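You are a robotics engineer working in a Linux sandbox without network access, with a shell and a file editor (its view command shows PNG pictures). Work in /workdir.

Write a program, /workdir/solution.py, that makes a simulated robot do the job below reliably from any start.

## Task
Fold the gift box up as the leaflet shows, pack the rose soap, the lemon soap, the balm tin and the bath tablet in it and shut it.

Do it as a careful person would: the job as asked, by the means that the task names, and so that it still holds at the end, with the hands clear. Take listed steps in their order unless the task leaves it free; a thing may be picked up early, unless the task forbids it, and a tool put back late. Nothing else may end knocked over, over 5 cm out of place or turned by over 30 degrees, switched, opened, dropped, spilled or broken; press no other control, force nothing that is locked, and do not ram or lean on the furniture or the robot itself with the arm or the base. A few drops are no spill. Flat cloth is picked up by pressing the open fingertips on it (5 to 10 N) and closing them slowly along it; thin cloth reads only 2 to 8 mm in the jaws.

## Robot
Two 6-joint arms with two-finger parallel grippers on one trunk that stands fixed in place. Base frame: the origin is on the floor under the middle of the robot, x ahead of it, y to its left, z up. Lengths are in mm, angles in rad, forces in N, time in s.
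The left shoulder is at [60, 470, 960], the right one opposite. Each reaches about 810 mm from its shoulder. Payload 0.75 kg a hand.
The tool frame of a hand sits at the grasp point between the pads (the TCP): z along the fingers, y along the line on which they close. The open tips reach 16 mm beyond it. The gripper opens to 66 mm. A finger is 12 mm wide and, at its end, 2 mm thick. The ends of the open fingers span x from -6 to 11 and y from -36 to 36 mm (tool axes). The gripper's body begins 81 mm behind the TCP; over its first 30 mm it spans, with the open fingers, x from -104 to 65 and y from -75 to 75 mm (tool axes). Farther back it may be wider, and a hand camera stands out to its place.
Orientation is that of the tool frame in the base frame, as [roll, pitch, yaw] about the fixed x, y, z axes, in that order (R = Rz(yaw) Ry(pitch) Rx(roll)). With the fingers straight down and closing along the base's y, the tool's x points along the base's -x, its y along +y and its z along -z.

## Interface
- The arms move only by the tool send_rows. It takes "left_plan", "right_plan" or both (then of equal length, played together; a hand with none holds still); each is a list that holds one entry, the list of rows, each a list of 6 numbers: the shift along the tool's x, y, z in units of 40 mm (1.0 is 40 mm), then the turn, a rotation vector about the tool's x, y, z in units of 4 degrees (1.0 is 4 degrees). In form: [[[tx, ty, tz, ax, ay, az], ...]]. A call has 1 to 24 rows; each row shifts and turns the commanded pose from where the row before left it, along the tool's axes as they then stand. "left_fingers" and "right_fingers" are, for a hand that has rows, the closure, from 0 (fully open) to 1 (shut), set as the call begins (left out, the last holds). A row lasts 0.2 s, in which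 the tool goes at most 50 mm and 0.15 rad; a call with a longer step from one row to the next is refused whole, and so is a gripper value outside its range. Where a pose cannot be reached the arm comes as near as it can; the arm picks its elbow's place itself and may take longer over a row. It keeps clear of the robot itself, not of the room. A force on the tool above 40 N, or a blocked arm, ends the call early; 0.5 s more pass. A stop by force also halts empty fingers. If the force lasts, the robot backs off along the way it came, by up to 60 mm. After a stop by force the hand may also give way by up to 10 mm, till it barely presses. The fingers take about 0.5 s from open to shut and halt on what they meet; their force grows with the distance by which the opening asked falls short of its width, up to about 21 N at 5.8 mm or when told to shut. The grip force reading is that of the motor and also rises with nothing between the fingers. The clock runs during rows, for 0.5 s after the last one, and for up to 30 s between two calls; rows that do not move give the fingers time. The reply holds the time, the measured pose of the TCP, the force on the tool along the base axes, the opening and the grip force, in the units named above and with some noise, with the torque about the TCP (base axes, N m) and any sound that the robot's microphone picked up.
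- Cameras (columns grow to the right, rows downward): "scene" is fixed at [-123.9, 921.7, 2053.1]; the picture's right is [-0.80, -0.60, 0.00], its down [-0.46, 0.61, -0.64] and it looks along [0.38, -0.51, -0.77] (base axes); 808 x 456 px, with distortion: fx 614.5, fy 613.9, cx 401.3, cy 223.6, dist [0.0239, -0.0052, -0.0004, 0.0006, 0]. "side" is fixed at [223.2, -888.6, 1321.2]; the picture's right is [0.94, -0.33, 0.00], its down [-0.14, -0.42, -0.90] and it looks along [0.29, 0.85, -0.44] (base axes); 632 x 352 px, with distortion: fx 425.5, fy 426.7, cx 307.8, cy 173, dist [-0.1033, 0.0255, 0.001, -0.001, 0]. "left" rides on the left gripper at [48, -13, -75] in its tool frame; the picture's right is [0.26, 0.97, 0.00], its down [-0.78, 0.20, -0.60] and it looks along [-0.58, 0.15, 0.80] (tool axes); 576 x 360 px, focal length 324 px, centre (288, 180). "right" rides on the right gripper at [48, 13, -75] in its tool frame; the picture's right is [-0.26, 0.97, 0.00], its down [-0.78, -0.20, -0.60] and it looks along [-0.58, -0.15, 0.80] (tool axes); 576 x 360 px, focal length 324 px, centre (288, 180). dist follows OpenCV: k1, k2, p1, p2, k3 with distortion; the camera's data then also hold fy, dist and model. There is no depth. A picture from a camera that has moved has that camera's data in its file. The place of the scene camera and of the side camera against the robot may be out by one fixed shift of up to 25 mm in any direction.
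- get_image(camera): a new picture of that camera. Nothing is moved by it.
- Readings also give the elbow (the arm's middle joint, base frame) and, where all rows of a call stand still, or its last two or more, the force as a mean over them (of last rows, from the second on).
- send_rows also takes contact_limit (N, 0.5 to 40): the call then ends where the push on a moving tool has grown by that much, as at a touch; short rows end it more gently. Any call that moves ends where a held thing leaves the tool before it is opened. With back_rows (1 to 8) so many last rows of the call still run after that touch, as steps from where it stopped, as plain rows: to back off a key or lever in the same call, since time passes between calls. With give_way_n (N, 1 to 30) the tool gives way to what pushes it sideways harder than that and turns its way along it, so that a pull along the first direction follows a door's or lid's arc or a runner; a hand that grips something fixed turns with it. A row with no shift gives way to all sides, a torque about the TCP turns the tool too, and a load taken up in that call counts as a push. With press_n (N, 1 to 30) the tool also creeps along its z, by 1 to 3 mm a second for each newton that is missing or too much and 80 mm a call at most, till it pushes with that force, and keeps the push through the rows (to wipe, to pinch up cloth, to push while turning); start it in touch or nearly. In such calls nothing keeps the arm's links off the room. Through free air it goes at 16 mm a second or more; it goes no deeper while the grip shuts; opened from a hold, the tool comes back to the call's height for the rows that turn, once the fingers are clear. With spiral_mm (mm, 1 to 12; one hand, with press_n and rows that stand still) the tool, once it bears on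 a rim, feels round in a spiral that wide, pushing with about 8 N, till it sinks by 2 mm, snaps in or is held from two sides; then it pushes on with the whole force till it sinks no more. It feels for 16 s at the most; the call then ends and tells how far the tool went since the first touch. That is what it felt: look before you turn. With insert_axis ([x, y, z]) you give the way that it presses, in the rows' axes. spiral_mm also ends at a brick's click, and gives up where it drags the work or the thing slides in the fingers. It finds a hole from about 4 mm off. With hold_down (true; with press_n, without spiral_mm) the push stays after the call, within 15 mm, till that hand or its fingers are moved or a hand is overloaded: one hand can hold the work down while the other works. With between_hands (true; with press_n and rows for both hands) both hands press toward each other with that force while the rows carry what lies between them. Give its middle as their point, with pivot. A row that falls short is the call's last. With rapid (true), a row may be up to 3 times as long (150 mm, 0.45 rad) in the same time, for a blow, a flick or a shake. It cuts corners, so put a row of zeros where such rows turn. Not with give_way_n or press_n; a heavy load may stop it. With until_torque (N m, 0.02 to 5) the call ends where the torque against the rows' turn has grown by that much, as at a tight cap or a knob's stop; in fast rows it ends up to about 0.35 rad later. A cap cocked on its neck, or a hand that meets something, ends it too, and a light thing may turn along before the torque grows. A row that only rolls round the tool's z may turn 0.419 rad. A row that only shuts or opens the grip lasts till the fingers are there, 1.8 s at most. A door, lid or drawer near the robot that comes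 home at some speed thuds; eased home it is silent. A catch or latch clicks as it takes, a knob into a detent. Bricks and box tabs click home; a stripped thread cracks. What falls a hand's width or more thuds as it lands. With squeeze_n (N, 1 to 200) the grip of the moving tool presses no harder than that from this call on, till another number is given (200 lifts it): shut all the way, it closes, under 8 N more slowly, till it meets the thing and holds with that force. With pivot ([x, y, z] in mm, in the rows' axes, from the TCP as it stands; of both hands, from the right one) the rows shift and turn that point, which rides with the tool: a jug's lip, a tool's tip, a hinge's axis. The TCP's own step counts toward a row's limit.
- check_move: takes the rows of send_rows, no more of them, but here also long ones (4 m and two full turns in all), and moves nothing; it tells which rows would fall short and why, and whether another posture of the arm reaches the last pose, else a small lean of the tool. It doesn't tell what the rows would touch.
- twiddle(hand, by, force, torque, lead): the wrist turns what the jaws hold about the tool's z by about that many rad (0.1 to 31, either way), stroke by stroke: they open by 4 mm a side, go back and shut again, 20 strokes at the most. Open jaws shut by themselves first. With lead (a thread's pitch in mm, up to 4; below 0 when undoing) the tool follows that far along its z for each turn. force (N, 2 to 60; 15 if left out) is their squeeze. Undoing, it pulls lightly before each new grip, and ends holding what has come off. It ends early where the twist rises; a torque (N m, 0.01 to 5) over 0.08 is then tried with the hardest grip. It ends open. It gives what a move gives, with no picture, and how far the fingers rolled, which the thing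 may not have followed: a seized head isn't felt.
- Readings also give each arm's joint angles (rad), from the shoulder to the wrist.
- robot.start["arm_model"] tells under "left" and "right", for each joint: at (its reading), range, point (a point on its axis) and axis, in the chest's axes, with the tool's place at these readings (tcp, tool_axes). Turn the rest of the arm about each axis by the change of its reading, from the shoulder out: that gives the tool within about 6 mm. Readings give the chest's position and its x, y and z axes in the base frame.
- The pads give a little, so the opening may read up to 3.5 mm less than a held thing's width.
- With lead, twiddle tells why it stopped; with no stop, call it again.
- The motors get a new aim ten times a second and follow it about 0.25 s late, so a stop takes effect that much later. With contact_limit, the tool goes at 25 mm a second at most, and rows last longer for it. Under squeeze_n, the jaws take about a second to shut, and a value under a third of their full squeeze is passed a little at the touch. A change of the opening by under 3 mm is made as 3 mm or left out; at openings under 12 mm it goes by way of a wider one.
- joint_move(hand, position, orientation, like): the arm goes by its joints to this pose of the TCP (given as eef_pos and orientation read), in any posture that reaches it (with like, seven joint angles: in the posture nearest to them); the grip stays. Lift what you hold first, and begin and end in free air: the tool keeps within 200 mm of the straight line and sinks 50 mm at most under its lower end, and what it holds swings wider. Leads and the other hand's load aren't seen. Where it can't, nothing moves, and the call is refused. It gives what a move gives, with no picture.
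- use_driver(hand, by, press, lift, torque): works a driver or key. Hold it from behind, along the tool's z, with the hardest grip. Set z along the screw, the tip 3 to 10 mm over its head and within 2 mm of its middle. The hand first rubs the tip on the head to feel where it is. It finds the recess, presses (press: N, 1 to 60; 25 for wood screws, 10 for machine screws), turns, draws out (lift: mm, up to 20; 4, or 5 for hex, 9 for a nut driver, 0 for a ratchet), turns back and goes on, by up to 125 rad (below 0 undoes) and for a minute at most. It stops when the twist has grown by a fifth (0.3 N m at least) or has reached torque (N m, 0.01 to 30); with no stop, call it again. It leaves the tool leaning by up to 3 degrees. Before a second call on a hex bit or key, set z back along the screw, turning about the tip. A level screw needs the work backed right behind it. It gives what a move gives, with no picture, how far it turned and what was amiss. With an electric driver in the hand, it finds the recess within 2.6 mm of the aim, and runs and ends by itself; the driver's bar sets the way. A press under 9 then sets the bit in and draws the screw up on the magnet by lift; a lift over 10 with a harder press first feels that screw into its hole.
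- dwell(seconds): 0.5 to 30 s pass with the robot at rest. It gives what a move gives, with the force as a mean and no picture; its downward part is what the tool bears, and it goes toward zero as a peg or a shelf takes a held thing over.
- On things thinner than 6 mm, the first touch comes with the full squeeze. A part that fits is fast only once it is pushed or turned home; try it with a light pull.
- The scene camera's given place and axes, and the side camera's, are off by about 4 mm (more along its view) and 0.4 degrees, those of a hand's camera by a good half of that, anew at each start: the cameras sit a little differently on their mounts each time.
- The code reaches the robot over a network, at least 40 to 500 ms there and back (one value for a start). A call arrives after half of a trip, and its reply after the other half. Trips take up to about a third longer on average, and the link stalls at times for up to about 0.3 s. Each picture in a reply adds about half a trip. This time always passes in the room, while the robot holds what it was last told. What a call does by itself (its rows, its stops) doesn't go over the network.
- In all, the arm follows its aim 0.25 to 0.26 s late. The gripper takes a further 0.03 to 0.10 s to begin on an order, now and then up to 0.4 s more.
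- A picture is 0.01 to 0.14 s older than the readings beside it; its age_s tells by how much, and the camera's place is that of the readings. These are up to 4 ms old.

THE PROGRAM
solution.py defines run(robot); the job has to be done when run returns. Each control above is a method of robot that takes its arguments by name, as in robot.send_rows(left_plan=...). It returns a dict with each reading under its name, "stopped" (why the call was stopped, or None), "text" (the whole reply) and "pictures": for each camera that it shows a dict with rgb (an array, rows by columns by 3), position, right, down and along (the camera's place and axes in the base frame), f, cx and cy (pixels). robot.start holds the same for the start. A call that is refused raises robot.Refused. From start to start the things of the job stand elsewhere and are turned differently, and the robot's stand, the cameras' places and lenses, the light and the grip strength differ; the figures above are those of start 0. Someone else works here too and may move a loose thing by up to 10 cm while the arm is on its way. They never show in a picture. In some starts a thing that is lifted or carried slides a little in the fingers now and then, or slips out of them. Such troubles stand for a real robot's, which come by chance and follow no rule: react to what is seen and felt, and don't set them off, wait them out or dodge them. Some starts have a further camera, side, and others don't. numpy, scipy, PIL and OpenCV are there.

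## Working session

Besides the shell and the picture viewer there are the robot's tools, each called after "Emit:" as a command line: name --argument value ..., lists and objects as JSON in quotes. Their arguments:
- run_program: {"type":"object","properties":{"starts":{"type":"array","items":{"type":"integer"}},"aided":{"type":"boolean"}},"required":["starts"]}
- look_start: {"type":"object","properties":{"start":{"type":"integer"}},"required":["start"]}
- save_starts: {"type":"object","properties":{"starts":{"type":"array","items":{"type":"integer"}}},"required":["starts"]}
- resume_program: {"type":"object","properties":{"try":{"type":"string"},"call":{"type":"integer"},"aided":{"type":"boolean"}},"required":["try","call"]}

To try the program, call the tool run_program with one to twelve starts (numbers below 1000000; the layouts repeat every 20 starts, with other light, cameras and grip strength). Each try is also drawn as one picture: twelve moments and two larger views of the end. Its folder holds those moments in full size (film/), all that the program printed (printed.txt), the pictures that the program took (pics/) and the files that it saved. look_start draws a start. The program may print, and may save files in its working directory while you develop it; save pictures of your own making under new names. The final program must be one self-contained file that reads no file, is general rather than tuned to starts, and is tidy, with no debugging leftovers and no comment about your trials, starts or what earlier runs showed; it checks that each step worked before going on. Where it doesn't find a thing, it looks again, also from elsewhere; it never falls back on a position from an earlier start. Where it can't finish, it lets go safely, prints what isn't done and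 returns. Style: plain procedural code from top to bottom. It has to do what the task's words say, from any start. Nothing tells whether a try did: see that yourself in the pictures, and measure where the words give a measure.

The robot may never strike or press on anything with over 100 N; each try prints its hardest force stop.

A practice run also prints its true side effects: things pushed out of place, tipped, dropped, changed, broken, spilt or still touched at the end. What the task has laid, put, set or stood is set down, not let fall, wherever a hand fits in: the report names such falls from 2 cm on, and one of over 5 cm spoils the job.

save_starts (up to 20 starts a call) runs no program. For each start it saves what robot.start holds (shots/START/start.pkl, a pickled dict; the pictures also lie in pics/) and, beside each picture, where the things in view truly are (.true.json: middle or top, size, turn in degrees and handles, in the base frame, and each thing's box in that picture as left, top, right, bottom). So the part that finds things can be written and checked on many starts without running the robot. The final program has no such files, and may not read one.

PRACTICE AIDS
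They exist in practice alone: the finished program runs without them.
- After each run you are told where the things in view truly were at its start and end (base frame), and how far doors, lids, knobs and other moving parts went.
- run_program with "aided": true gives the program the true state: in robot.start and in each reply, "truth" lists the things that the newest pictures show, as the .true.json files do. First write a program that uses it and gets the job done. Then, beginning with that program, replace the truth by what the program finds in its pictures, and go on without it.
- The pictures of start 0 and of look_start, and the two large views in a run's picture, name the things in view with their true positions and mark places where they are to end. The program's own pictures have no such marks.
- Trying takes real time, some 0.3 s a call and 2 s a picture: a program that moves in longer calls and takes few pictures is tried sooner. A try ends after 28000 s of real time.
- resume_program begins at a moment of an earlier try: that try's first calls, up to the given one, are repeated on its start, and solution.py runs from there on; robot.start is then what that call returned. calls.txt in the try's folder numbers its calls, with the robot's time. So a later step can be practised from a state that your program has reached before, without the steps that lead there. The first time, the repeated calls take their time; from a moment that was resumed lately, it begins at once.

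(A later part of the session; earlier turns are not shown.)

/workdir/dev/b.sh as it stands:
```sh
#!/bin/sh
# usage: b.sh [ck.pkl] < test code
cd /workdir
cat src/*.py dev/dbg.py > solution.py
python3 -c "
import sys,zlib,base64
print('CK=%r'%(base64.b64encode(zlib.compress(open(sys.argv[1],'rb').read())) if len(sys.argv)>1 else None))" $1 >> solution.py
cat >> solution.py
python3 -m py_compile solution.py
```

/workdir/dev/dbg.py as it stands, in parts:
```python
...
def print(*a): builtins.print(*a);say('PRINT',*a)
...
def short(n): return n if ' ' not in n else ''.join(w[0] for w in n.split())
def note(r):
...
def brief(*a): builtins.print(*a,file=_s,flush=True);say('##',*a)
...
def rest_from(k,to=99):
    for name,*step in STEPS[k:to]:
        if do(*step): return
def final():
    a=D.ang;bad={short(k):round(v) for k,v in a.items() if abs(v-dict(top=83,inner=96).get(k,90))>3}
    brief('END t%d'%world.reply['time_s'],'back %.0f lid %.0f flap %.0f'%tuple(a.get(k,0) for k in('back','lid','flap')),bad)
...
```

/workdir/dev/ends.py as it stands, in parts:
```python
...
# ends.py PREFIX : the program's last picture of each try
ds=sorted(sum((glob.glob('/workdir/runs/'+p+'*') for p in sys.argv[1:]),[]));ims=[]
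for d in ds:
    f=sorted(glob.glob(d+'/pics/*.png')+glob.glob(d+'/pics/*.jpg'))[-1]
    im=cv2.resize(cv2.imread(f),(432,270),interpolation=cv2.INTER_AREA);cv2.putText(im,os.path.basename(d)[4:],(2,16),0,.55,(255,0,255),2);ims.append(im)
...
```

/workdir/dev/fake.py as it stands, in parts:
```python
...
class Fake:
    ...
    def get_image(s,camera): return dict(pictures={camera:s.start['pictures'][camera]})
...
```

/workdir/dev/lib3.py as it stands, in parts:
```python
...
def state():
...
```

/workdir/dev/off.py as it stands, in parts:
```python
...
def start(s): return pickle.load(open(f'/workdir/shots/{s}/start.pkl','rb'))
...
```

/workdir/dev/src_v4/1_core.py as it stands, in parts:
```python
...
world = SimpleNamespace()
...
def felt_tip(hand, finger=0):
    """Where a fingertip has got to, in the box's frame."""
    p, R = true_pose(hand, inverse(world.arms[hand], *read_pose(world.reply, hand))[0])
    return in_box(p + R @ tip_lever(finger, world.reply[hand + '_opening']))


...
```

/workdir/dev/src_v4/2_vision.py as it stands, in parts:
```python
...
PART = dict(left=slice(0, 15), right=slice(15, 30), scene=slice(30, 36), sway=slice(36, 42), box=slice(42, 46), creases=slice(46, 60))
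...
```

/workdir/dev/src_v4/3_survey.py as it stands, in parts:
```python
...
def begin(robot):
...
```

View /workdir/v/a.png

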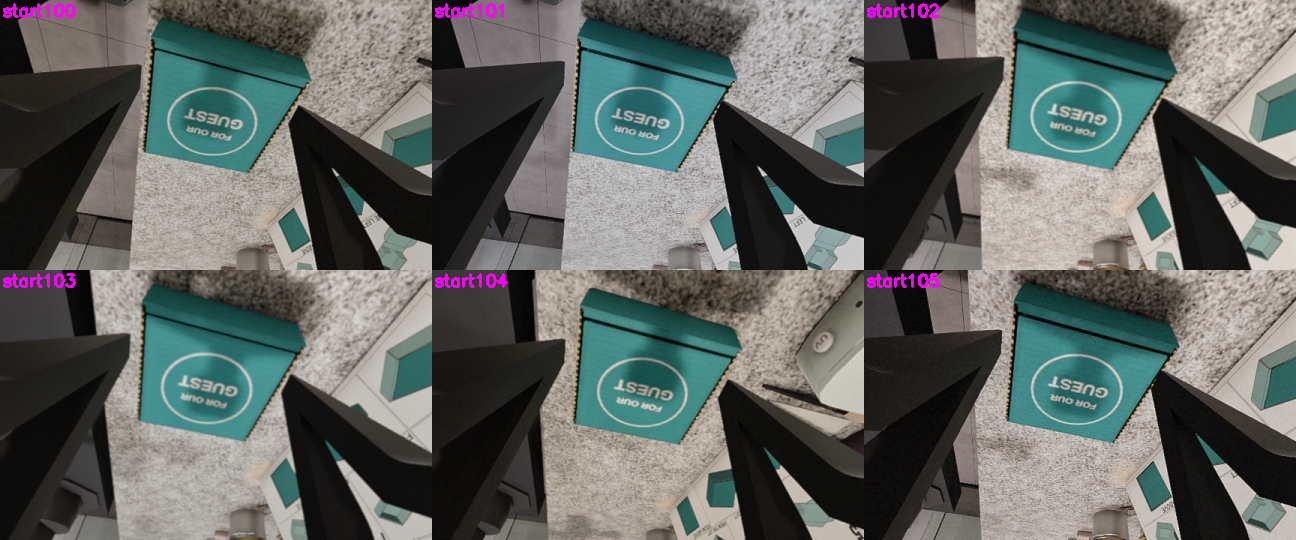

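Emit:
run_program --starts '[106,107,108,109,110,111]'

```text
start 106: the program ran to its end; ended at 1109 s after 405 calls; force stops 0; side effects: none; picture: runs/114_start106/film.png
truly, at the start (base frame, mm): gift box middle [366.0, -205.0, 839.0], turned -176.0 degrees; rose soap middle [400.0, 134.0, 847.0], turned -86.0 degrees; gift box inside top [366.0, -207.0, 841.0], turned -176.0 degrees; lemon soap middle [323.0, 42.0, 847.0], turned -84.0 degrees; balm tin middle [392.0, 39.0, 847.0], turned 3.0 degrees; bath tablet middle [321.0, 109.0, 847.0], turned 4.0 degrees; gift box right side middle [268.0, -212.0, 839.0], turned to 0.0 degrees (shut 90.0, open 0.0); gift box front wall middle [359.0, -102.0, 839.0], turned to -0.0 degrees (shut 90.0, open 0.0); gift box right front ear middle [261.0, -107.0, 839.0], turned to -0.0 degrees (shut 90.0, open 0.0); gift box wall top middle [357.0, -77.0, 839.0], turned to 0.0 degrees (shut 90.0, open 0.0); gift box inner wall middle [355.0, -53.0, 839.0], turned to 0.0 degrees (shut 90.0, open 0.0); gift box right back ear middle [276.0, -314.0, 839.0], turned to 0.0 degrees (shut 90.0, open 0.0); gift box left side middle [464.0, -198.0, 839.0], turned to 0.0 degrees (shut 90.0, open 0.0); gift box back wall middle [374.0, -308.0, 839.0], turned to -0.0 degrees (shut 90.0, open 0.0); gift box left front ear middle [456.0, -93.0, 839.0], turned to -0.0 degrees (shut 90.0, open 0.0); gift box leaflet middle [586.0, -116.0, 977.0], turned -90.0 degrees
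truly, at the end (base frame, mm): gift box middle [327.0, -47.0, 840.0], turned 178.0 degrees; rose soap middle [396.0, 293.0, 847.0], turned -91.0 degrees; gift box inside top [327.0, -48.0, 841.0], turned 178.0 degrees; lemon soap middle [316.0, 291.0, 847.0], turned -90.0 degrees; balm tin middle [240.0, 293.0, 847.0], turned 4.0 degrees; bath tablet middle [356.0, 348.0, 847.0], turned 5.0 degrees; gift box lid flap middle [315.0, -341.0, 840.0], turned to 0.4 degrees (shut 90.0, open 0.0); gift box lid middle [319.0, -248.0, 839.0], turned to -0.0 degrees (shut 90.0, open 0.0); gift box right lid wing middle [230.0, -247.0, 840.0], turned to 0.1 degrees (shut 90.0, open 0.0); gift box left lid wing middle [407.0, -254.0, 840.0], turned to 1.2 degrees (shut 90.0, open 0.0); wax pot's bail middle [525.0, -530.0, 899.0], turned to -0.0 degrees (shut 0.0, open 180.0); UV steriliser lid middle [549.0, 270.0, 905.0], turned to -0.0 degrees (shut 0.0, open 105.0); gift box right back ear middle [261.0, -123.0, 869.0], turned to 87.1 degrees (shut 90.0, open 0.0); gift box back wall middle [323.0, -150.0, 840.0], turned to -0.0 degrees (shut 90.0, open 0.0); wax pot middle [560.0, -530.0, 871.0], turned -90.0 degrees; gift box left back ear middle [386.0, -129.0, 869.0], turned to 86.0 degrees (shut 90.0, open 0.0)
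truly, parts that move: gift box right side turns from 90 (shut) to 0 (open) degrees: 0 at the start, 0 to 156.8 on the way, 65.9 at the end; gift box front wall turns from 90 (shut) to 0 (open) degrees: -0 at the start, -0 to 107.7 on the way, 63 at the end; gift box right front ear turns from 90 (shut) to 0 (open) degrees: -0 at the start, -64.6 to 164.5 on the way, 88.7 at the end; gift box wall top turns from 90 (shut) to 0 (open) degrees: 0 at the start, 0 to 12.8 on the way, 1.4 at the end; gift box inner wall turns from 90 (shut) to 0 (open) degrees: 0 at the start, 0 to 6.1 on the way, 1.4 at the end; gift box right back ear turns from 90 (shut) to 0 (open) degrees: 0 at the start, -62.9 to 165.5 on the way, 87.1 at the end; gift box left side turns from 90 (shut) to 0 (open) degrees: 0 at the start, 0 to 159.3 on the way, 67.1 at the end; gift box back wall turns from 90 (shut) to 0 (open) degrees: -0 at the start, -1.5 to 4.5 on the way, -0 at the end
Stopped, since the front wall would not lock. Not done: the front wall, the back wall, the near wing, the far wing, the flap, packing, shutting

start 107: the program ran to its end; ended at 1006 s after 412 calls; force stops 0; side effects: none; picture: runs/114_start107/film.png
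truly, at the start (base frame, mm): gift box middle [410.0, -200.0, 839.0], turned 180.0 degrees; rose soap middle [425.0, 133.0, 847.0], turned -74.0 degrees; gift box inside top [410.0, -202.0, 841.0], turned 180.0 degrees; lemon soap middle [355.0, 33.0, 847.0], turned -89.0 degrees; balm tin middle [439.0, 38.0, 847.0], turned -26.0 degrees; bath tablet middle [354.0, 130.0, 847.0], turned -15.0 degrees; gift box right front ear middle [312.0, -95.0, 839.0], turned to -0.0 degrees (shut 90.0, open 0.0); gift box right side middle [312.0, -200.0, 839.0], turned to 0.0 degrees (shut 90.0, open 0.0); gift box front wall middle [410.0, -97.0, 839.0], turned to -0.0 degrees (shut 90.0, open 0.0); gift box wall top middle [410.0, -72.0, 839.0], turned to 0.0 degrees (shut 90.0, open 0.0); gift box inner wall middle [410.0, -48.0, 839.0], turned to 0.0 degrees (shut 90.0, open 0.0); gift box right back ear middle [312.0, -303.0, 839.0], turned to 0.0 degrees (shut 90.0, open 0.0); gift box back wall middle [410.0, -304.0, 839.0], turned to -0.0 degrees (shut 90.0, open 0.0); gift box left front ear middle [508.0, -95.0, 839.0], turned to -0.0 degrees (shut 90.0, open 0.0); UV steriliser start button middle [543.0, 200.0, 868.0], slid to -0.0 (shut 0.0, open 2.0); gift box left side middle [508.0, -200.0, 839.0], turned to 0.0 degrees (shut 90.0, open 0.0)
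truly, at the end (base frame, mm): gift box middle [392.0, 42.0, 839.0], turned 180.0 degrees; rose soap middle [422.0, 9.0, 850.0], turned -90.0 degrees; gift box inside top [392.0, 40.0, 841.0], turned 180.0 degrees; lemon soap middle [361.0, 6.0, 850.0], turned -89.0 degrees; balm tin middle [363.0, 67.0, 850.0], turned -26.0 degrees; bath tablet middle [423.0, 70.0, 850.0], turned -13.0 degrees; wax pot's bail middle [575.0, -530.0, 899.0], turned to -0.0 degrees (shut 0.0, open 180.0); gift box right front ear middle [343.0, 121.0, 861.0], turned to 89.5 degrees (shut 90.0, open 0.0); gift box wall top middle [392.0, 121.0, 883.0], turned to 90.3 degrees (shut 90.0, open 0.0); gift box front wall middle [392.0, 124.0, 861.0], turned to 89.3 degrees (shut 90.0, open 0.0); gift box inner wall middle [392.0, 117.0, 861.0], turned to 88.8 degrees (shut 90.0, open 0.0); gift box lid flap middle [392.0, 112.0, 865.0], turned to 86.4 degrees (shut 90.0, open 0.0); UV steriliser lid middle [599.0, 270.0, 905.0], turned to -0.0 degrees (shut 0.0, open 105.0); UV steriliser start button middle [543.0, 200.0, 868.0], slid to -0.0 (shut 0.0, open 2.0); gift box left front ear middle [442.0, 120.0, 861.0], turned to 89.5 degrees (shut 90.0, open 0.0); wax pot middle [610.0, -530.0, 871.0], turned -90.0 degrees
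truly, parts that move: gift box right front ear turns from 90 (shut) to 0 (open) degrees: -0 at the start, -68.7 to 163.5 on the way, 89.5 at the end; gift box right side turns from 90 (shut) to 0 (open) degrees: 0 at the start, 0 to 157.8 on the way, 89.1 at the end; gift box front wall turns from 90 (shut) to 0 (open) degrees: -0 at the start, -0 to 91.7 on the way, 89.3 at the end; gift box wall top turns from 90 (shut) to 0 (open) degrees: 0 at the start, -0.1 to 117.6 on the way, 90.3 at the end; gift box inner wall turns from 90 (shut) to 0 (open) degrees: 0 at the start, 0 to 106.8 on the way, 88.8 at the end; gift box right back ear turns from 90 (shut) to 0 (open) degrees: 0 at the start, -65.1 to 165.1 on the way, 89.3 at the end; gift box back wall turns from 90 (shut) to 0 (open) degrees: -0 at the start, -1.5 to 90.6 on the way, 86.8 at the end; gift box left front ear turns from 90 (shut) to 0 (open) degrees: -0 at the start, -69.8 to 161.3 on the way, 89.5 at the end
The box is folded, packed and shut.

start 108: the program ran to its end; ended at 1216 s after 528 calls; force stops 0; side effects: none; picture: runs/114_start108/film.png
truly, at the start (base frame, mm): gift box middle [506.0, -102.0, 839.0], turned -174.0 degrees; rose soap middle [534.0, 238.0, 847.0], turned -75.0 degrees; gift box inside top [507.0, -104.0, 841.0], turned -174.0 degrees; lemon soap middle [446.0, 140.0, 847.0], turned -83.0 degrees; balm tin middle [543.0, 137.0, 847.0], turned -11.0 degrees; bath tablet middle [454.0, 218.0, 847.0], turned -18.0 degrees; gift box right front ear middle [398.0, -7.0, 839.0], turned to -0.0 degrees (shut 90.0, open 0.0); gift box right side middle [409.0, -112.0, 839.0], turned to 0.0 degrees (shut 90.0, open 0.0); gift box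 right back ear middle [419.0, -214.0, 839.0], turned to 0.0 degrees (shut 90.0, open 0.0); gift box front wall middle [496.0, 1.0, 839.0], turned to -0.0 degrees (shut 90.0, open 0.0); gift box wall top middle [494.0, 25.0, 839.0], turned to 0.0 degrees (shut 90.0, open 0.0); gift box inner wall middle [491.0, 50.0, 839.0], turned to 0.0 degrees (shut 90.0, open 0.0); gift box back wall middle [517.0, -205.0, 839.0], turned to -0.0 degrees (shut 90.0, open 0.0); gift box right lid wing middle [439.0, -314.0, 839.0], turned to 0.0 degrees (shut 90.0, open 0.0); gift box left front ear middle [593.0, 12.0, 839.0], turned to -0.0 degrees (shut 90.0, open 0.0); gift box left side middle [604.0, -92.0, 839.0], turned to 0.0 degrees (shut 90.0, open 0.0)
truly, at the end (base frame, mm): gift box middle [446.0, 44.0, 839.0], turned 180.0 degrees; rose soap middle [473.0, 11.0, 850.0], turned -90.0 degrees; gift box inside top [446.0, 42.0, 841.0], turned 180.0 degrees; lemon soap middle [413.0, 13.0, 850.0], turned -90.0 degrees; balm tin middle [414.0, 70.0, 850.0], turned -8.0 degrees; bath tablet middle [475.0, 73.0, 850.0], turned -86.0 degrees; gift box right front ear middle [397.0, 123.0, 861.0], turned to 89.5 degrees (shut 90.0, open 0.0); gift box wall top middle [446.0, 122.0, 883.0], turned to 89.1 degrees (shut 90.0, open 0.0); gift box front wall middle [446.0, 126.0, 861.0], turned to 89.4 degrees (shut 90.0, open 0.0); gift box inner wall middle [446.0, 119.0, 861.0], turned to 91.5 degrees (shut 90.0, open 0.0); gift box lid flap middle [446.0, 115.0, 865.0], turned to 84.8 degrees (shut 90.0, open 0.0); wax pot's bail middle [675.0, -430.0, 899.0], turned to -0.0 degrees (shut 0.0, open 180.0); gift box left front ear middle [496.0, 122.0, 861.0], turned to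 89.5 degrees (shut 90.0, open 0.0)
truly, parts that move: gift box right front ear turns from 90 (shut) to 0 (open) degrees: -0 at the start, -72.3 to 168.7 on the way, 89.5 at the end; gift box right side turns from 90 (shut) to 0 (open) degrees: 0 at the start, 0 to 158.9 on the way, 89.1 at the end; gift box right back ear turns from 90 (shut) to 0 (open) degrees: 0 at the start, -67.2 to 165 on the way, 89.3 at the end; gift box front wall turns from 90 (shut) to 0 (open) degrees: -0 at the start, -0 to 92.2 on the way, 89.4 at the end; gift box wall top turns from 90 (shut) to 0 (open) degrees: 0 at the start, -0.1 to 117.7 on the way, 89.1 at the end; gift box inner wall turns from 90 (shut) to 0 (open) degrees: 0 at the start, 0 to 103.7 on the way, 91.5 at the end; gift box back wall turns from 90 (shut) to 0 (open) degrees: -0 at the start, -1.4 to 90.6 on the way, 86.9 at the end; gift box right lid wing turns from 90 (shut) to 0 (open) degrees: 0 at the start, 0 to 171 on the way, 93.2 at the end
The box is folded, packed and shut.

start 109: the program ran to its end; ended at 1024 s after 406 calls; force stops 0; side effects: none; picture: runs/114_start109/film.png
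truly, at the start (base frame, mm): gift box middle [332.0, -98.0, 839.0], turned 178.0 degrees; rose soap middle [404.0, 240.0, 847.0], turned -98.0 degrees; gift box inside top [332.0, -100.0, 841.0], turned 178.0 degrees; lemon soap middle [296.0, 146.0, 847.0], turned -85.0 degrees; balm tin middle [387.0, 149.0, 847.0], turned 1.0 degrees; bath tablet middle [288.0, 227.0, 847.0], turned 8.0 degrees; UV steriliser start button middle [494.0, 300.0, 868.0], slid to -0.0 (shut 0.0, open 2.0); UV steriliser lid middle [549.0, 370.0, 905.0], turned to -0.0 degrees (shut 0.0, open 105.0); gift box right side middle [234.0, -94.0, 839.0], turned to 0.0 degrees (shut 90.0, open 0.0); gift box right front ear middle [239.0, 11.0, 839.0], turned to -0.0 degrees (shut 90.0, open 0.0); gift box front wall middle [337.0, 5.0, 839.0], turned to -0.0 degrees (shut 90.0, open 0.0); gift box wall top middle [338.0, 30.0, 839.0], turned to 0.0 degrees (shut 90.0, open 0.0); UV steriliser middle [550.0, 370.0, 868.0], turned -90.0 degrees; gift box inner wall middle [339.0, 54.0, 839.0], turned to 0.0 degrees (shut 90.0, open 0.0); gift box right back ear middle [230.0, -197.0, 839.0], turned to 0.0 degrees (shut 90.0, open 0.0); gift box back wall middle [328.0, -201.0, 839.0], turned to -0.0 degrees (shut 90.0, open 0.0)
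truly, at the end (base frame, mm): gift box middle [336.0, 43.0, 839.0], turned -179.0 degrees; rose soap middle [365.0, 13.0, 850.0], turned -88.0 degrees; gift box inside top [336.0, 42.0, 841.0], turned -179.0 degrees; lemon soap middle [305.0, 9.0, 850.0], turned -88.0 degrees; balm tin middle [304.0, 69.0, 850.0], turned 4.0 degrees; bath tablet middle [365.0, 71.0, 850.0], turned 11.0 degrees; wax pot's bail middle [525.0, -430.0, 899.0], turned to -0.0 degrees (shut 0.0, open 180.0); UV steriliser lid middle [549.0, 370.0, 905.0], turned to -0.0 degrees (shut 0.0, open 105.0); UV steriliser middle [550.0, 370.0, 868.0], turned -90.0 degrees; wax pot middle [560.0, -430.0, 871.0], turned -90.0 degrees; gift box wall top middle [335.0, 122.0, 883.0], turned to 89.2 degrees (shut 90.0, open 0.0); gift box right front ear middle [285.0, 121.0, 861.0], turned to 89.5 degrees (shut 90.0, open 0.0); gift box front wall middle [335.0, 125.0, 861.0], turned to 89.4 degrees (shut 90.0, open 0.0); gift box inner wall middle [335.0, 119.0, 861.0], turned to 91.3 degrees (shut 90.0, open 0.0); gift box lid flap middle [335.0, 114.0, 865.0], turned to 84.9 degrees (shut 90.0, open 0.0); electric nail buffer power button middle [555.0, -590.0, 860.0], slid to -0.0 (shut 0.0, open 2.0)
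truly, parts that move: UV steriliser start button slides from 0 (shut) to 2 (open) mm: -0 at the start, -0 to -0 on the way, -0 at the end; UV steriliser lid turns from 0 (shut) to 105 (open) degrees: -0 at the start, -0 to -0 on the way, -0 at the end; gift box right side turns from 90 (shut) to 0 (open) degrees: 0 at the start, 0 to 158.1 on the way, 89.1 at the end; gift box right front ear turns from 90 (shut) to 0 (open) degrees: -0 at the start, -69.8 to 165 on the way, 89.5 at the end; gift box front wall turns from 90 (shut) to 0 (open) degrees: -0 at the start, -0 to 91.6 on the way, 89.4 at the end; gift box wall top turns from 90 (shut) to 0 (open) degrees: 0 at the start, 0 to 118.8 on the way, 89.2 at the end; gift box inner wall turns from 90 (shut) to 0 (open) degrees: 0 at the start, 0 to 107 on the way, 91.3 at the end; gift box right back ear turns from 90 (shut) to 0 (open) degrees: 0 at the start, -64.9 to 165.7 on the way, 89.3 at the end
The box is folded, packed and shut.

start 110: the program ran to its end; ended at 941 s after 417 calls; force stops 0; side effects: none; picture: runs/114_start110/film.png
truly, at the start (base frame, mm): gift box middle [436.0, -235.0, 839.0], turned 176.0 degrees; rose soap middle [444.0, 124.0, 847.0], turned -75.0 degrees; gift box inside top [436.0, -237.0, 841.0], turned 176.0 degrees; lemon soap middle [344.0, 48.0, 847.0], turned -95.0 degrees; balm tin middle [426.0, 37.0, 847.0], turned -12.0 degrees; bath tablet middle [369.0, 122.0, 847.0], turned -17.0 degrees; gift box right side middle [338.0, -228.0, 839.0], turned to 0.0 degrees (shut 90.0, open 0.0); gift box right front ear middle [346.0, -123.0, 839.0], turned to -0.0 degrees (shut 90.0, open 0.0); gift box front wall middle [444.0,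 -132.0, 839.0], turned to -0.0 degrees (shut 90.0, open 0.0); gift box right back ear middle [331.0, -331.0, 839.0], turned to 0.0 degrees (shut 90.0, open 0.0); gift box wall top middle [445.0, -107.0, 839.0], turned to -0.0 degrees (shut 90.0, open 0.0); gift box back wall middle [429.0, -338.0, 839.0], turned to -0.0 degrees (shut 90.0, open 0.0); gift box inner wall middle [447.0, -83.0, 839.0], turned to 0.0 degrees (shut 90.0, open 0.0); gift box left side middle [534.0, -242.0, 839.0], turned to 0.0 degrees (shut 90.0, open 0.0); gift box left front ear middle [542.0, -137.0, 839.0], turned to -0.0 degrees (shut 90.0, open 0.0); gift box left back ear middle [526.0, -345.0, 839.0], turned to 0.0 degrees (shut 90.0, open 0.0)
truly, at the end (base frame, mm): gift box middle [394.0, 42.0, 839.0], turned -179.0 degrees; rose soap middle [422.0, 8.0, 850.0], turned -89.0 degrees; gift box inside top [394.0, 40.0, 841.0], turned -179.0 degrees; lemon soap middle [365.0, 8.0, 850.0], turned -89.0 degrees; balm tin middle [362.0, 68.0, 850.0], turned -10.0 degrees; bath tablet middle [422.0, 69.0, 850.0], turned -15.0 degrees; wax pot's bail middle [575.0, -530.0, 899.0], turned to -0.0 degrees (shut 0.0, open 180.0); gift box wall top middle [393.0, 121.0, 883.0], turned to 87.4 degrees (shut 90.0, open 0.0); gift box right front ear middle [343.0, 120.0, 861.0], turned to 89.5 degrees (shut 90.0, open 0.0); gift box front wall middle [393.0, 124.0, 861.0], turned to 89.4 degrees (shut 90.0, open 0.0); gift box inner wall middle [393.0, 117.0, 862.0], turned to 92.6 degrees (shut 90.0, open 0.0); UV steriliser lid middle [599.0, 270.0, 905.0], turned to -0.0 degrees (shut 0.0, open 105.0); gift box lid flap middle [393.0, 113.0, 865.0], turned to 85.6 degrees (shut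 90.0, open 0.0); wax pot middle [610.0, -530.0, 871.0], turned -90.0 degrees; UV steriliser start button middle [543.0, 200.0, 868.0], slid to -0.0 (shut 0.0, open 2.0); gift box left front ear middle [443.0, 121.0, 861.0], turned to 89.5 degrees (shut 90.0, open 0.0)
truly, parts that move: gift box right side turns from 90 (shut) to 0 (open) degrees: 0 at the start, 0 to 158.5 on the way, 89.1 at the end; gift box right front ear turns from 90 (shut) to 0 (open) degrees: -0 at the start, -70.9 to 166.1 on the way, 89.5 at the end; gift box front wall turns from 90 (shut) to 0 (open) degrees: -0 at the start, -0 to 92.1 on the way, 89.4 at the end; gift box right back ear turns from 90 (shut) to 0 (open) degrees: 0 at the start, -66.4 to 168.9 on the way, 89.3 at the end; gift box wall top turns from 90 (shut) to 0 (open) degrees: -0 at the start, -0 to 113.3 on the way, 87.4 at the end; gift box back wall turns from 90 (shut) to 0 (open) degrees: -0 at the start, -1.4 to 90.6 on the way, 86.8 at the end; gift box inner wall turns from 90 (shut) to 0 (open) degrees: 0 at the start, 0 to 106.9 on the way, 92.6 at the end; gift box left side turns from 90 (shut) to 0 (open) degrees: 0 at the start, 0 to 155.4 on the way, 88.9 at the end
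The box is folded, packed and shut.

start 111: the program ran to its end; ended at 938 s after 397 calls; force stops 0; side effects: none; picture: runs/114_start111/film.png
truly, at the start (base frame, mm): gift box middle [379.0, -99.0, 839.0], turned 164.0 degrees; rose soap middle [429.0, 284.0, 847.0], turned -80.0 degrees; gift box inside top [378.0, -101.0, 841.0], turned 164.0 degrees; lemon soap middle [345.0, 170.0, 847.0], turned -99.0 degrees; balm tin middle [458.0, 175.0, 847.0], turned -3.0 degrees; bath tablet middle [348.0, 273.0, 847.0], turned -23.0 degrees; gift box right side middle [284.0, -72.0, 839.0], turned to -0.0 degrees (shut 90.0, open 0.0); gift box right front ear middle [314.0, 29.0, 839.0], turned to -0.0 degrees (shut 90.0, open 0.0); gift box right back ear middle [256.0, -171.0, 839.0], turned to 0.0 degrees (shut 90.0, open 0.0); gift box front wall middle [407.0, 0.0, 839.0], turned to -0.0 degrees (shut 90.0, open 0.0); gift box wall top middle [414.0, 24.0, 839.0], turned to -0.0 degrees (shut 90.0, open 0.0); gift box inner wall middle [421.0, 48.0, 839.0], turned to 0.0 degrees (shut 90.0, open 0.0); gift box back wall middle [350.0, -198.0, 839.0], turned to -0.0 degrees (shut 90.0, open 0.0); gift box left side middle [473.0, -126.0, 839.0], turned to 0.0 degrees (shut 90.0, open 0.0); UV steriliser start button middle [543.0, 350.0, 868.0], slid to -0.0 (shut 0.0, open 2.0); gift box left front ear middle [502.0, -25.0, 839.0], turned to -0.0 degrees (shut 90.0, open 0.0)
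truly, at the end (base frame, mm): gift box middle [382.0, 47.0, 839.0], turned -178.0 degrees; rose soap middle [411.0, 19.0, 850.0], turned -88.0 degrees; gift box inside top [382.0, 46.0, 841.0], turned -178.0 degrees; lemon soap middle [351.0, 16.0, 850.0], turned -88.0 degrees; balm tin middle [347.0, 77.0, 850.0], turned -2.0 degrees; bath tablet middle [410.0, 75.0, 850.0], turned -23.0 degrees; wax pot's bail middle [575.0, -380.0, 899.0], turned to -0.0 degrees (shut 0.0, open 180.0); UV steriliser start button middle [543.0, 350.0, 868.0], slid to -0.0 (shut 0.0, open 2.0); UV steriliser lid middle [599.0, 420.0, 905.0], turned to -0.0 degrees (shut 0.0, open 105.0); gift box wall top middle [379.0, 126.0, 883.0], turned to 86.6 degrees (shut 90.0, open 0.0); gift box right front ear middle [330.0, 124.0, 861.0], turned to 89.5 degrees (shut 90.0, open 0.0); gift box front wall middle [379.0, 129.0, 861.0], turned to 89.4 degrees (shut 90.0, open 0.0); gift box inner wall middle [380.0, 123.0, 862.0], turned to 93.9 degrees (shut 90.0, open 0.0); gift box lid flap middle [380.0, 119.0, 866.0], turned to 87.1 degrees (shut 90.0, open 0.0); UV steriliser middle [600.0, 420.0, 868.0], turned -90.0 degrees; wax pot middle [610.0, -380.0, 871.0], turned -90.0 degrees
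truly, parts that move: gift box right side turns from 90 (shut) to 0 (open) degrees: -0 at the start, -0 to 157.9 on the way, 89 at the end; gift box right front ear turns from 90 (shut) to 0 (open) degrees: -0 at the start, -69.2 to 167.7 on the way, 89.5 at the end; gift box right back ear turns from 90 (shut) to 0 (open) degrees: 0 at the start, -63.7 to 166.8 on the way, 89.4 at the end; gift box front wall turns from 90 (shut) to 0 (open) degrees: -0 at the start, -0 to 91.6 on the way, 89.4 at the end; gift box wall top turns from 90 (shut) to 0 (open) degrees: -0 at the start, -0 to 117.2 on the way, 86.6 at the end; gift box inner wall turns from 90 (shut) to 0 (open) degrees: 0 at the start, 0 to 109.6 on the way, 93.9 at the end; gift box back wall turns from 90 (shut) to 0 (open) degrees: -0 at the start, -1.5 to 90.6 on the way, 88.5 at the end; gift box left side turns from 90 (shut) to 0 (open) degrees: 0 at the start, 0 to 159.1 on the way, 88.8 at the end
The box is folded, packed and shut.
```

```bash
cd /workdir && cp solution.py dev/clean_v4.py && cat > dev/pm.py <<'E'
import sys,glob,cv2,numpy as np,os
# pm.py RUN cols scale lo hi : montage of the program's own pictures
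d=glob.glob('/workdir/runs/'+sys.argv[1]+'*')[0];cols=int(sys.argv[2]);sc=float(sys.argv[3]);lo,hi=map(int,sys.argv[4:6]);ims=[]
for f in sorted(glob.glob(d+'/pics/*.png')):
    n=os.path.basename(f)
    if lo<=int(n[:3])<=hi:
        im=cv2.resize(cv2.imread(f),(int(576*sc),int(360*sc)),interpolation=cv2.INTER_AREA);cv2.putText(im,n[:-4],(2,16),0,.55,(255,0,255),2);ims.append(im)
ims+=[ims[0]*0]*(-len(ims)%cols);cv2.imwrite('/workdir/v/a.png',np.vstack([np.hstack(ims[i:i+cols]) for i in range(0,len(ims),cols)]))
E
ls runs/114_start106/pics | grep png | tr '\n' ' '; grep joint_move runs/114_start106/calls.txt | tr '\n' ' '; python3 dev/pm.py 114_start106 4 0.55 150 300
```

```text
000_left.png 000_right.png 000_scene.png 000_side.png 003_scene.png 007_left.png 010_left.png 014_left.png 017_left.png 021_right.png 025_right.png 029_right.png 032_right.png 034_scene.png 036_left.png 039_left.png 048_left.png 058_left.png 067_left.png 089_right.png 103_right.png 109_right.png 116_right.png 128_right.png 130_right.png 149_right.png 156_right.png 163_right.png 176_right.png 179_right.png 192_right.png 203_right.png 207_left.png 221_left.png 223_left.png 236_left.png 240_right.png 258_left.png 266_left.png 275_left.png 284_left.png 293_left.png 301_left.png 310_left.png 324_scene.png 328_left.png 336_left.png 345_left.png 354_left.png 362_left.png 371_left.png 379_left.png 393_scene.png 397_left.png 405_left.png 414_left.png 422_left.png 431_left.png 439_left.png 447_left.png 1 1.0 s joint_move 2 2.1 s joint_move 
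```

View /workdir/v/a.png

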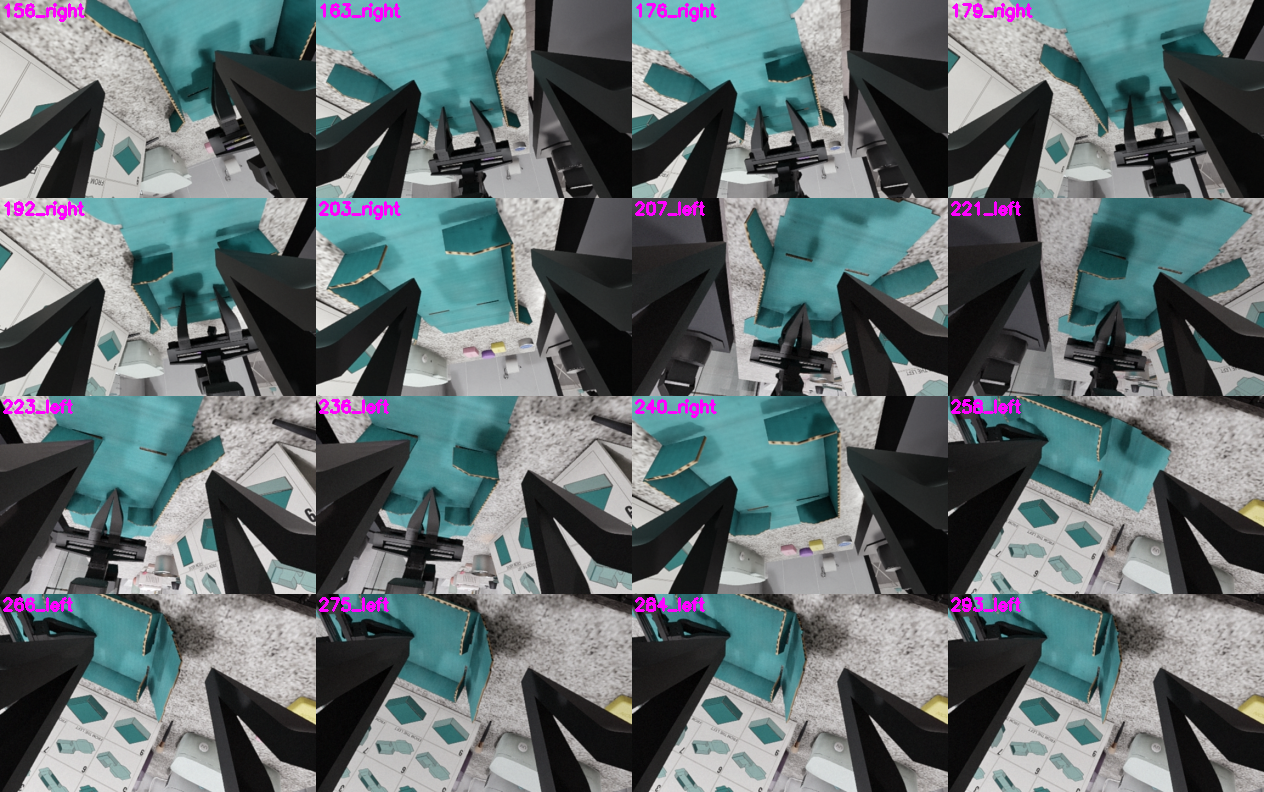

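```bash
cd /workdir && sh dev/b.sh <<'E'
def test(robot):
    begin(robot);D.tries=1;rest_from(0,7);final()
E
```

```text
(no output)
```

Emit:
run_program --starts '[106,100]' --aided true

```text
start 106: the program ran to its end; ended at 639 s after 252 calls; force stops 0; side effects: none; picture: runs/115_start106/film.png
truly, at the start (base frame, mm): gift box middle [366.0, -205.0, 839.0], turned -176.0 degrees; rose soap middle [400.0, 134.0, 847.0], turned -86.0 degrees; gift box inside top [366.0, -207.0, 841.0], turned -176.0 degrees; lemon soap middle [323.0, 42.0, 847.0], turned -84.0 degrees; balm tin middle [392.0, 39.0, 847.0], turned 3.0 degrees; bath tablet middle [321.0, 109.0, 847.0], turned 4.0 degrees; gift box right side middle [268.0, -212.0, 839.0], turned to 0.0 degrees (shut 90.0, open 0.0); gift box front wall middle [359.0, -102.0, 839.0], turned to -0.0 degrees (shut 90.0, open 0.0); gift box right front ear middle [261.0, -107.0, 839.0], turned to -0.0 degrees (shut 90.0, open 0.0); gift box wall top middle [357.0, -77.0, 839.0], turned to 0.0 degrees (shut 90.0, open 0.0); gift box inner wall middle [355.0, -53.0, 839.0], turned to 0.0 degrees (shut 90.0, open 0.0); gift box right back ear middle [276.0, -314.0, 839.0], turned to 0.0 degrees (shut 90.0, open 0.0); gift box left side middle [464.0, -198.0, 839.0], turned to 0.0 degrees (shut 90.0, open 0.0); gift box back wall middle [374.0, -308.0, 839.0], turned to -0.0 degrees (shut 90.0, open 0.0); gift box left front ear middle [456.0, -93.0, 839.0], turned to -0.0 degrees (shut 90.0, open 0.0); gift box leaflet middle [586.0, -116.0, 977.0], turned -90.0 degrees
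truly, at the end (base frame, mm): gift box middle [329.0, -40.0, 839.0], turned 180.0 degrees; rose soap middle [397.0, 293.0, 847.0], turned -90.0 degrees; gift box inside top [329.0, -42.0, 841.0], turned 180.0 degrees; lemon soap middle [319.0, 292.0, 847.0], turned -90.0 degrees; balm tin middle [242.0, 290.0, 847.0], turned 4.0 degrees; bath tablet middle [355.0, 348.0, 847.0], turned 5.0 degrees; gift box left back ear middle [381.0, -119.0, 861.0], turned to 89.6 degrees (shut 90.0, open 0.0); gift box right back ear middle [276.0, -119.0, 861.0], turned to 86.6 degrees (shut 90.0, open 0.0); gift box left side middle [406.0, -41.0, 861.0], turned to 90.0 degrees (shut 90.0, open 0.0); gift box back wall middle [328.0, -143.0, 840.0], turned to 0.0 degrees (shut 90.0, open 0.0); gift box right side middle [253.0, -39.0, 861.0], turned to 89.9 degrees (shut 90.0, open 0.0); gift box wall top middle [330.0, 39.0, 883.0], turned to 86.4 degrees (shut 90.0, open 0.0); gift box inner wall middle [330.0, 35.0, 862.0], turned to 92.7 degrees (shut 90.0, open 0.0); gift box front wall middle [330.0, 42.0, 861.0], turned to 89.3 degrees (shut 90.0, open 0.0); gift box left front ear middle [379.0, 38.0, 861.0], turned to 89.5 degrees (shut 90.0, open 0.0); gift box right front ear middle [281.0, 39.0, 861.0], turned to 89.5 degrees (shut 90.0, open 0.0)
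truly, parts that move: gift box right side turns from 90 (shut) to 0 (open) degrees: 0 at the start, 0 to 157.8 on the way, 89.9 at the end; gift box front wall turns from 90 (shut) to 0 (open) degrees: -0 at the start, -0 to 91.1 on the way, 89.3 at the end; gift box right front ear turns from 90 (shut) to 0 (open) degrees: -0 at the start, -68.9 to 164.2 on the way, 89.5 at the end; gift box wall top turns from 90 (shut) to 0 (open) degrees: 0 at the start, 0 to 119.6 on the way, 86.4 at the end; gift box inner wall turns from 90 (shut) to 0 (open) degrees: 0 at the start, 0 to 108.8 on the way, 92.7 at the end; gift box right back ear turns from 90 (shut) to 0 (open) degrees: 0 at the start, -62.9 to 165.8 on the way, 86.6 at the end; gift box left side turns from 90 (shut) to 0 (open) degrees: 0 at the start, 0 to 159.6 on the way, 90 at the end; gift box back wall turns from 90 (shut) to 0 (open) degrees: -0 at the start, -1.5 to 4.3 on the way, 0 at the end

start 100: the program ran to its end; ended at 527 s after 240 calls; force stops 0; side effects: none; picture: runs/115_start100/film.png
truly, at the start (base frame, mm): gift box middle [532.0, -156.0, 839.0], turned -173.0 degrees; rose soap middle [555.0, 175.0, 847.0], turned -71.0 degrees; gift box inside top [532.0, -158.0, 841.0], turned -173.0 degrees; lemon soap middle [451.0, 73.0, 847.0], turned -69.0 degrees; balm tin middle [529.0, 85.0, 847.0], turned -6.0 degrees; bath tablet middle [468.0, 184.0, 847.0], turned 10.0 degrees; gift box right side middle [435.0, -168.0, 839.0], turned to 0.0 degrees (shut 90.0, open 0.0); gift box right front ear middle [422.0, -64.0, 839.0], turned to -0.0 degrees (shut 90.0, open 0.0); gift box right back ear middle [448.0, -270.0, 839.0], turned to 0.0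 degrees (shut 90.0, open 0.0); gift box front wall middle [519.0, -53.0, 839.0], turned to -0.0 degrees (shut 90.0, open 0.0); gift box wall top middle [516.0, -29.0, 839.0], turned to 0.0 degrees (shut 90.0, open 0.0); gift box inner wall middle [513.0, -4.0, 839.0], turned to 0.0 degrees (shut 90.0, open 0.0); gift box back wall middle [545.0, -258.0, 839.0], turned to -0.0 degrees (shut 90.0, open 0.0); gift box right lid wing middle [470.0, -370.0, 839.0], turned to 0.0 degrees (shut 90.0, open 0.0); gift box left side middle [630.0, -144.0, 839.0], turned to 0.0 degrees (shut 90.0, open 0.0); gift box left front ear middle [616.0, -39.0, 839.0], turned to -0.0 degrees (shut 90.0, open 0.0)
truly, at the end (base frame, mm): gift box middle [397.0, -39.0, 840.0], turned 178.0 degrees; rose soap middle [517.0, 348.0, 847.0], turned -89.0 degrees; gift box inside top [397.0, -41.0, 841.0], turned 178.0 degrees; lemon soap middle [400.0, 292.0, 847.0], turned -90.0 degrees; balm tin middle [477.0, 293.0, 847.0], turned -26.0 degrees; bath tablet middle [556.0, 295.0, 847.0], turned 10.0 degrees; gift box left back ear middle [447.0, -121.0, 861.0], turned to 85.6 degrees (shut 90.0, open 0.0); gift box right back ear middle [342.0, -116.0, 861.0], turned to 88.6 degrees (shut 90.0, open 0.0); gift box left side middle [474.0, -42.0, 861.0], turned to 89.2 degrees (shut 90.0, open 0.0); gift box back wall middle [393.0, -142.0, 839.0], turned to -0.0 degrees (shut 90.0, open 0.0); gift box right side middle [321.0, -36.0, 861.0], turned to 89.2 degrees (shut 90.0, open 0.0); gift box wall top middle [400.0, 40.0, 883.0], turned to 90.3 degrees (shut 90.0, open 0.0); gift box inner wall middle [400.0, 36.0, 861.0], turned to 88.8 degrees (shut 90.0, open 0.0); gift box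 front wall middle [401.0, 43.0, 861.0], turned to 89.3 degrees (shut 90.0, open 0.0); gift box left front ear middle [450.0, 37.0, 861.0], turned to 89.5 degrees (shut 90.0, open 0.0); gift box right front ear middle [351.0, 41.0, 861.0], turned to 89.5 degrees (shut 90.0, open 0.0)
truly, parts that move: gift box right side turns from 90 (shut) to 0 (open) degrees: 0 at the start, 0 to 158 on the way, 89.2 at the end; gift box right front ear turns from 90 (shut) to 0 (open) degrees: -0 at the start, -69 to 163.9 on the way, 89.5 at the end; gift box right back ear turns from 90 (shut) to 0 (open) degrees: 0 at the start, -66 to 166.9 on the way, 88.6 at the end; gift box front wall turns from 90 (shut) to 0 (open) degrees: -0 at the start, -0 to 92.2 on the way, 89.3 at the end; gift box wall top turns from 90 (shut) to 0 (open) degrees: 0 at the start, -0.1 to 119.1 on the way, 90.3 at the end; gift box inner wall turns from 90 (shut) to 0 (open) degrees: 0 at the start, 0 to 106.9 on the way, 88.8 at the end; gift box back wall turns from 90 (shut) to 0 (open) degrees: -0 at the start, -1.3 to 2.1 on the way, -0 at the end; gift box right lid wing turns from 90 (shut) to 0 (open) degrees: 0 at the start, 0 to 0 on the way, 0 at the end
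```

```bash
cd /workdir && python3 - <<'E'
import glob,os
d='runs/114_start106'
calls=[l.split() for l in open(d+'/calls.txt') if 'get_image' in l]
pics=[os.path.basename(f)[:-4] for f in sorted(glob.glob(d+'/pics/*.png')) if not os.path.basename(f).startswith('000')]
print(len(calls),len(pics));print([(p,c[0]) for p,c in zip(pics,calls)][28:42])
E
sed -n '/checkpoint 6/,$p' runs/115_start106/out.txt | cut -c1-170; sed -n '/checkpoint 4/,/checkpoint 6/p' runs/115_start106/out.txt | grep LOOK | cut -c1-170
```

```text
56 56
[('207_left', '169'), ('221_left', '181'), ('223_left', '183'), ('236_left', '195'), ('240_right', '199'), ('258_left', '215'), ('266_left', '223'), ('275_left', '231'), ('284_left', '239'), ('293_left', '247'), ('301_left', '255'), ('310_left', '263'), ('324_scene', '276'), ('328_left', '280')]
== checkpoint 6 call 196
-- tilt_tray front 35
197 r[-3 -24 79] e[0 1 0] o0
200 LOOK right n1 hits221 0.86 m0.03 s[130] [330.3 -40.8 839.5   0.3] 
202 r[-78 -35 23] e[-1 0 0] o44
203 grip r 0->2.1 box(332,-40 y0 t0) near=89
204 r[-78 -35 23] e[-1 2 0] o2 box(332,-38 y0 t0)
206 l[0 93 10] e[-1 2 -3] o14
207 r[-78 -27 50] e[-2 4 4] o2 box(331,-35 y1 t16) front=16 back=-2
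208 l[-1 95 77] e[0 0 1] o14
209 r[-78 -35 23] e[0 3 4] o2 box(332,-37 y0 t2) front=13
210 grip r 44->44.1 box(332,-37 y0 t0) near=86
214 r[0 -28 10] e[0 1 -1] o0
216 LOOK left n7 hits233 0.67 m0.02 s[144, 139, -79] [330.7 -38.5 839.4   0.6] 
-- raise_front
219 l[0 87 61] e[0 -1 2] o0 box(332,-39 y0 t0) inner=5 top=11 front=74 front=81
220 l[0 70 56] e[-9 -9 0] o0 inner=10 top=48 front=91 nfe=102 ffe=97
221 l[0 79 48] e[-8 2 -5] o0 top=103 inner=7 front=59 nfe=88 ffe=88 far=90 near=90
222 l[0 95 43] e[-8 7 -14] o0 top=120 front=22
223 l[0 135 82] e[0 1 0] o0 inner=2 top=63 far=86 near=86 front=37
225 LOOK left n7 hits251 0.65 m0.03 s[153, 49, 3] [330.3 -40.7 839.2   0.1] 
-- roll_front
227 l[0 53 61] e[-1 2 -4] o50 top=79 front=79
228 l[0 44 46] e[-1 4 -6] o43 top=96 inner=8 front=84 nfe=94 ffe=96 far=91 near=91
229 l[0 45 35] e[-1 4 -2] o39 top=92 inner=24 front=86
230 l[0 49 28] e[-3 6 -14] o35 inner=57 front=88 nfe=90 ffe=90
231 l[0 54 22] e[-4 4 -14] o31 inner=59 top=98
232 l[0 60 17] e[-4 -2 -9] o26
233 l[0 67 15] e[-5 -5 -6] o20 inner=73 top=88
234 l[0 73 14] e[-5 -8 -5] o18 box(330,-40 y0 t0) inner=87 top=80
235 l[0 78 13] e[-4 -1 -4] o8 inner=109 front=90 top=71
236 grip l 18->18.4
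237 l[0 78 28] e[1 0 0] o18
238 grip l 0->9.1 top=70
239 l[0 78 12] e[-3 -1 -10] o10
240 grip l 0->8.4 top=72
241 l[0 78 12] e[-3 -1 -10] o8
242 grip l 18->18.4 inner=98 top=81 !!heard: click, click
243 l[0 78 28] e[1 0 1] o18
244 grip l 0->8.9
245 l[0 78 12] e[-4 0 -10] o9 inner=94 top=86
246 grip l 0->8.6
247 l[0 78 12] e[-4 0 -10] o8
248 grip l 30->30.6
251 LOOK left n7 hits184 0.64 m0.02 s[98, -60, -76] [329.8 -42.3 839.1  -0.1] nbe=92/87 inner=96/93 nfe=84/90
252 r[-3 -28 80] e[-1 1 0] o0
## 6@252:tRO
== checkpoint 7 call 252
## END t639 back -2 lid 0 flap 0 {'nbe': 87, 'back': -2, 'top': 86}
130 LOOK right n5 hits298 0.74 m0.02 s[233, 147, 147] [329.2 -64.1 837.3  -0.7] 
142 LOOK right n5 hits284 0.71 m0.03 s[218, 217, 188] [328.8 -63.  837.2  -0.5] 
144 LOOK right n5 hits244 0.64 m0.00 s[185, 91, 85] [329.2 -62.4 837.4  -0.5] 
156 LOOK right n5 hits243 0.67 m0.00 s[182, 151, 138] [328.2 -61.1 837.5  -1.4] 
166 LOOK right n1 hits298 0.87 m0.03 s[204] [333.7 -37.7 837.4   0.1] 
170 LOOK left n5 hits356 0.81 m0.00 s[313, 216, 214] [334.1 -38.4 839.    0.3] 
182 LOOK left n5 hits297 0.80 m0.01 s[248, 228, 213] [333.7 -39.6 839.2  -0.1] top=-4/-0
184 LOOK left n5 hits234 0.66 m0.00 s[176, 77, 61] [334.4 -40.4 839.5  -0.3] top=-5/-0
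196 LOOK left n5 hits221 0.64 m0.01 s[151, 122, 103] [333.2 -42.4 839.6   0.2] top=-5/-0
```

```bash
cd /workdir && sed -n 212,224p runs/114_start106/calls.txt | tr '\n' ';'; sh dev/b.sh runs/115_start106/ck_6.pkl <<'E'
def test(robot):
    D.ang={};D.box=None;note(robot.start);r=robot.get_image(camera='scene');r=robot.get_image(camera='left');r=robot.get_image(camera='right')
    world.state[PART['box']][:2]=D.box[:2];world.state[PART['box']][3]=D.box[2]
    brief(np.array(D.box),{short(k):round(v) for k,v in D.ang.items()},'L',felt_tip('left'),robot.start['left_wrist_force'],'R',felt_tip('right'))
E
```

```text
212 543.4 s send_rows;213 546.3 s send_rows;214 549.4 s send_rows;215 549.9 s get_image;216 554.9 s send_rows;217 560.6 s send_rows;218 561.9 s send_rows;219 564.4 s send_rows;220 567.2 s send_rows;221 570.2 s send_rows;222 573.4 s send_rows;223 573.8 s get_image;224 578.7 s send_rows;
```

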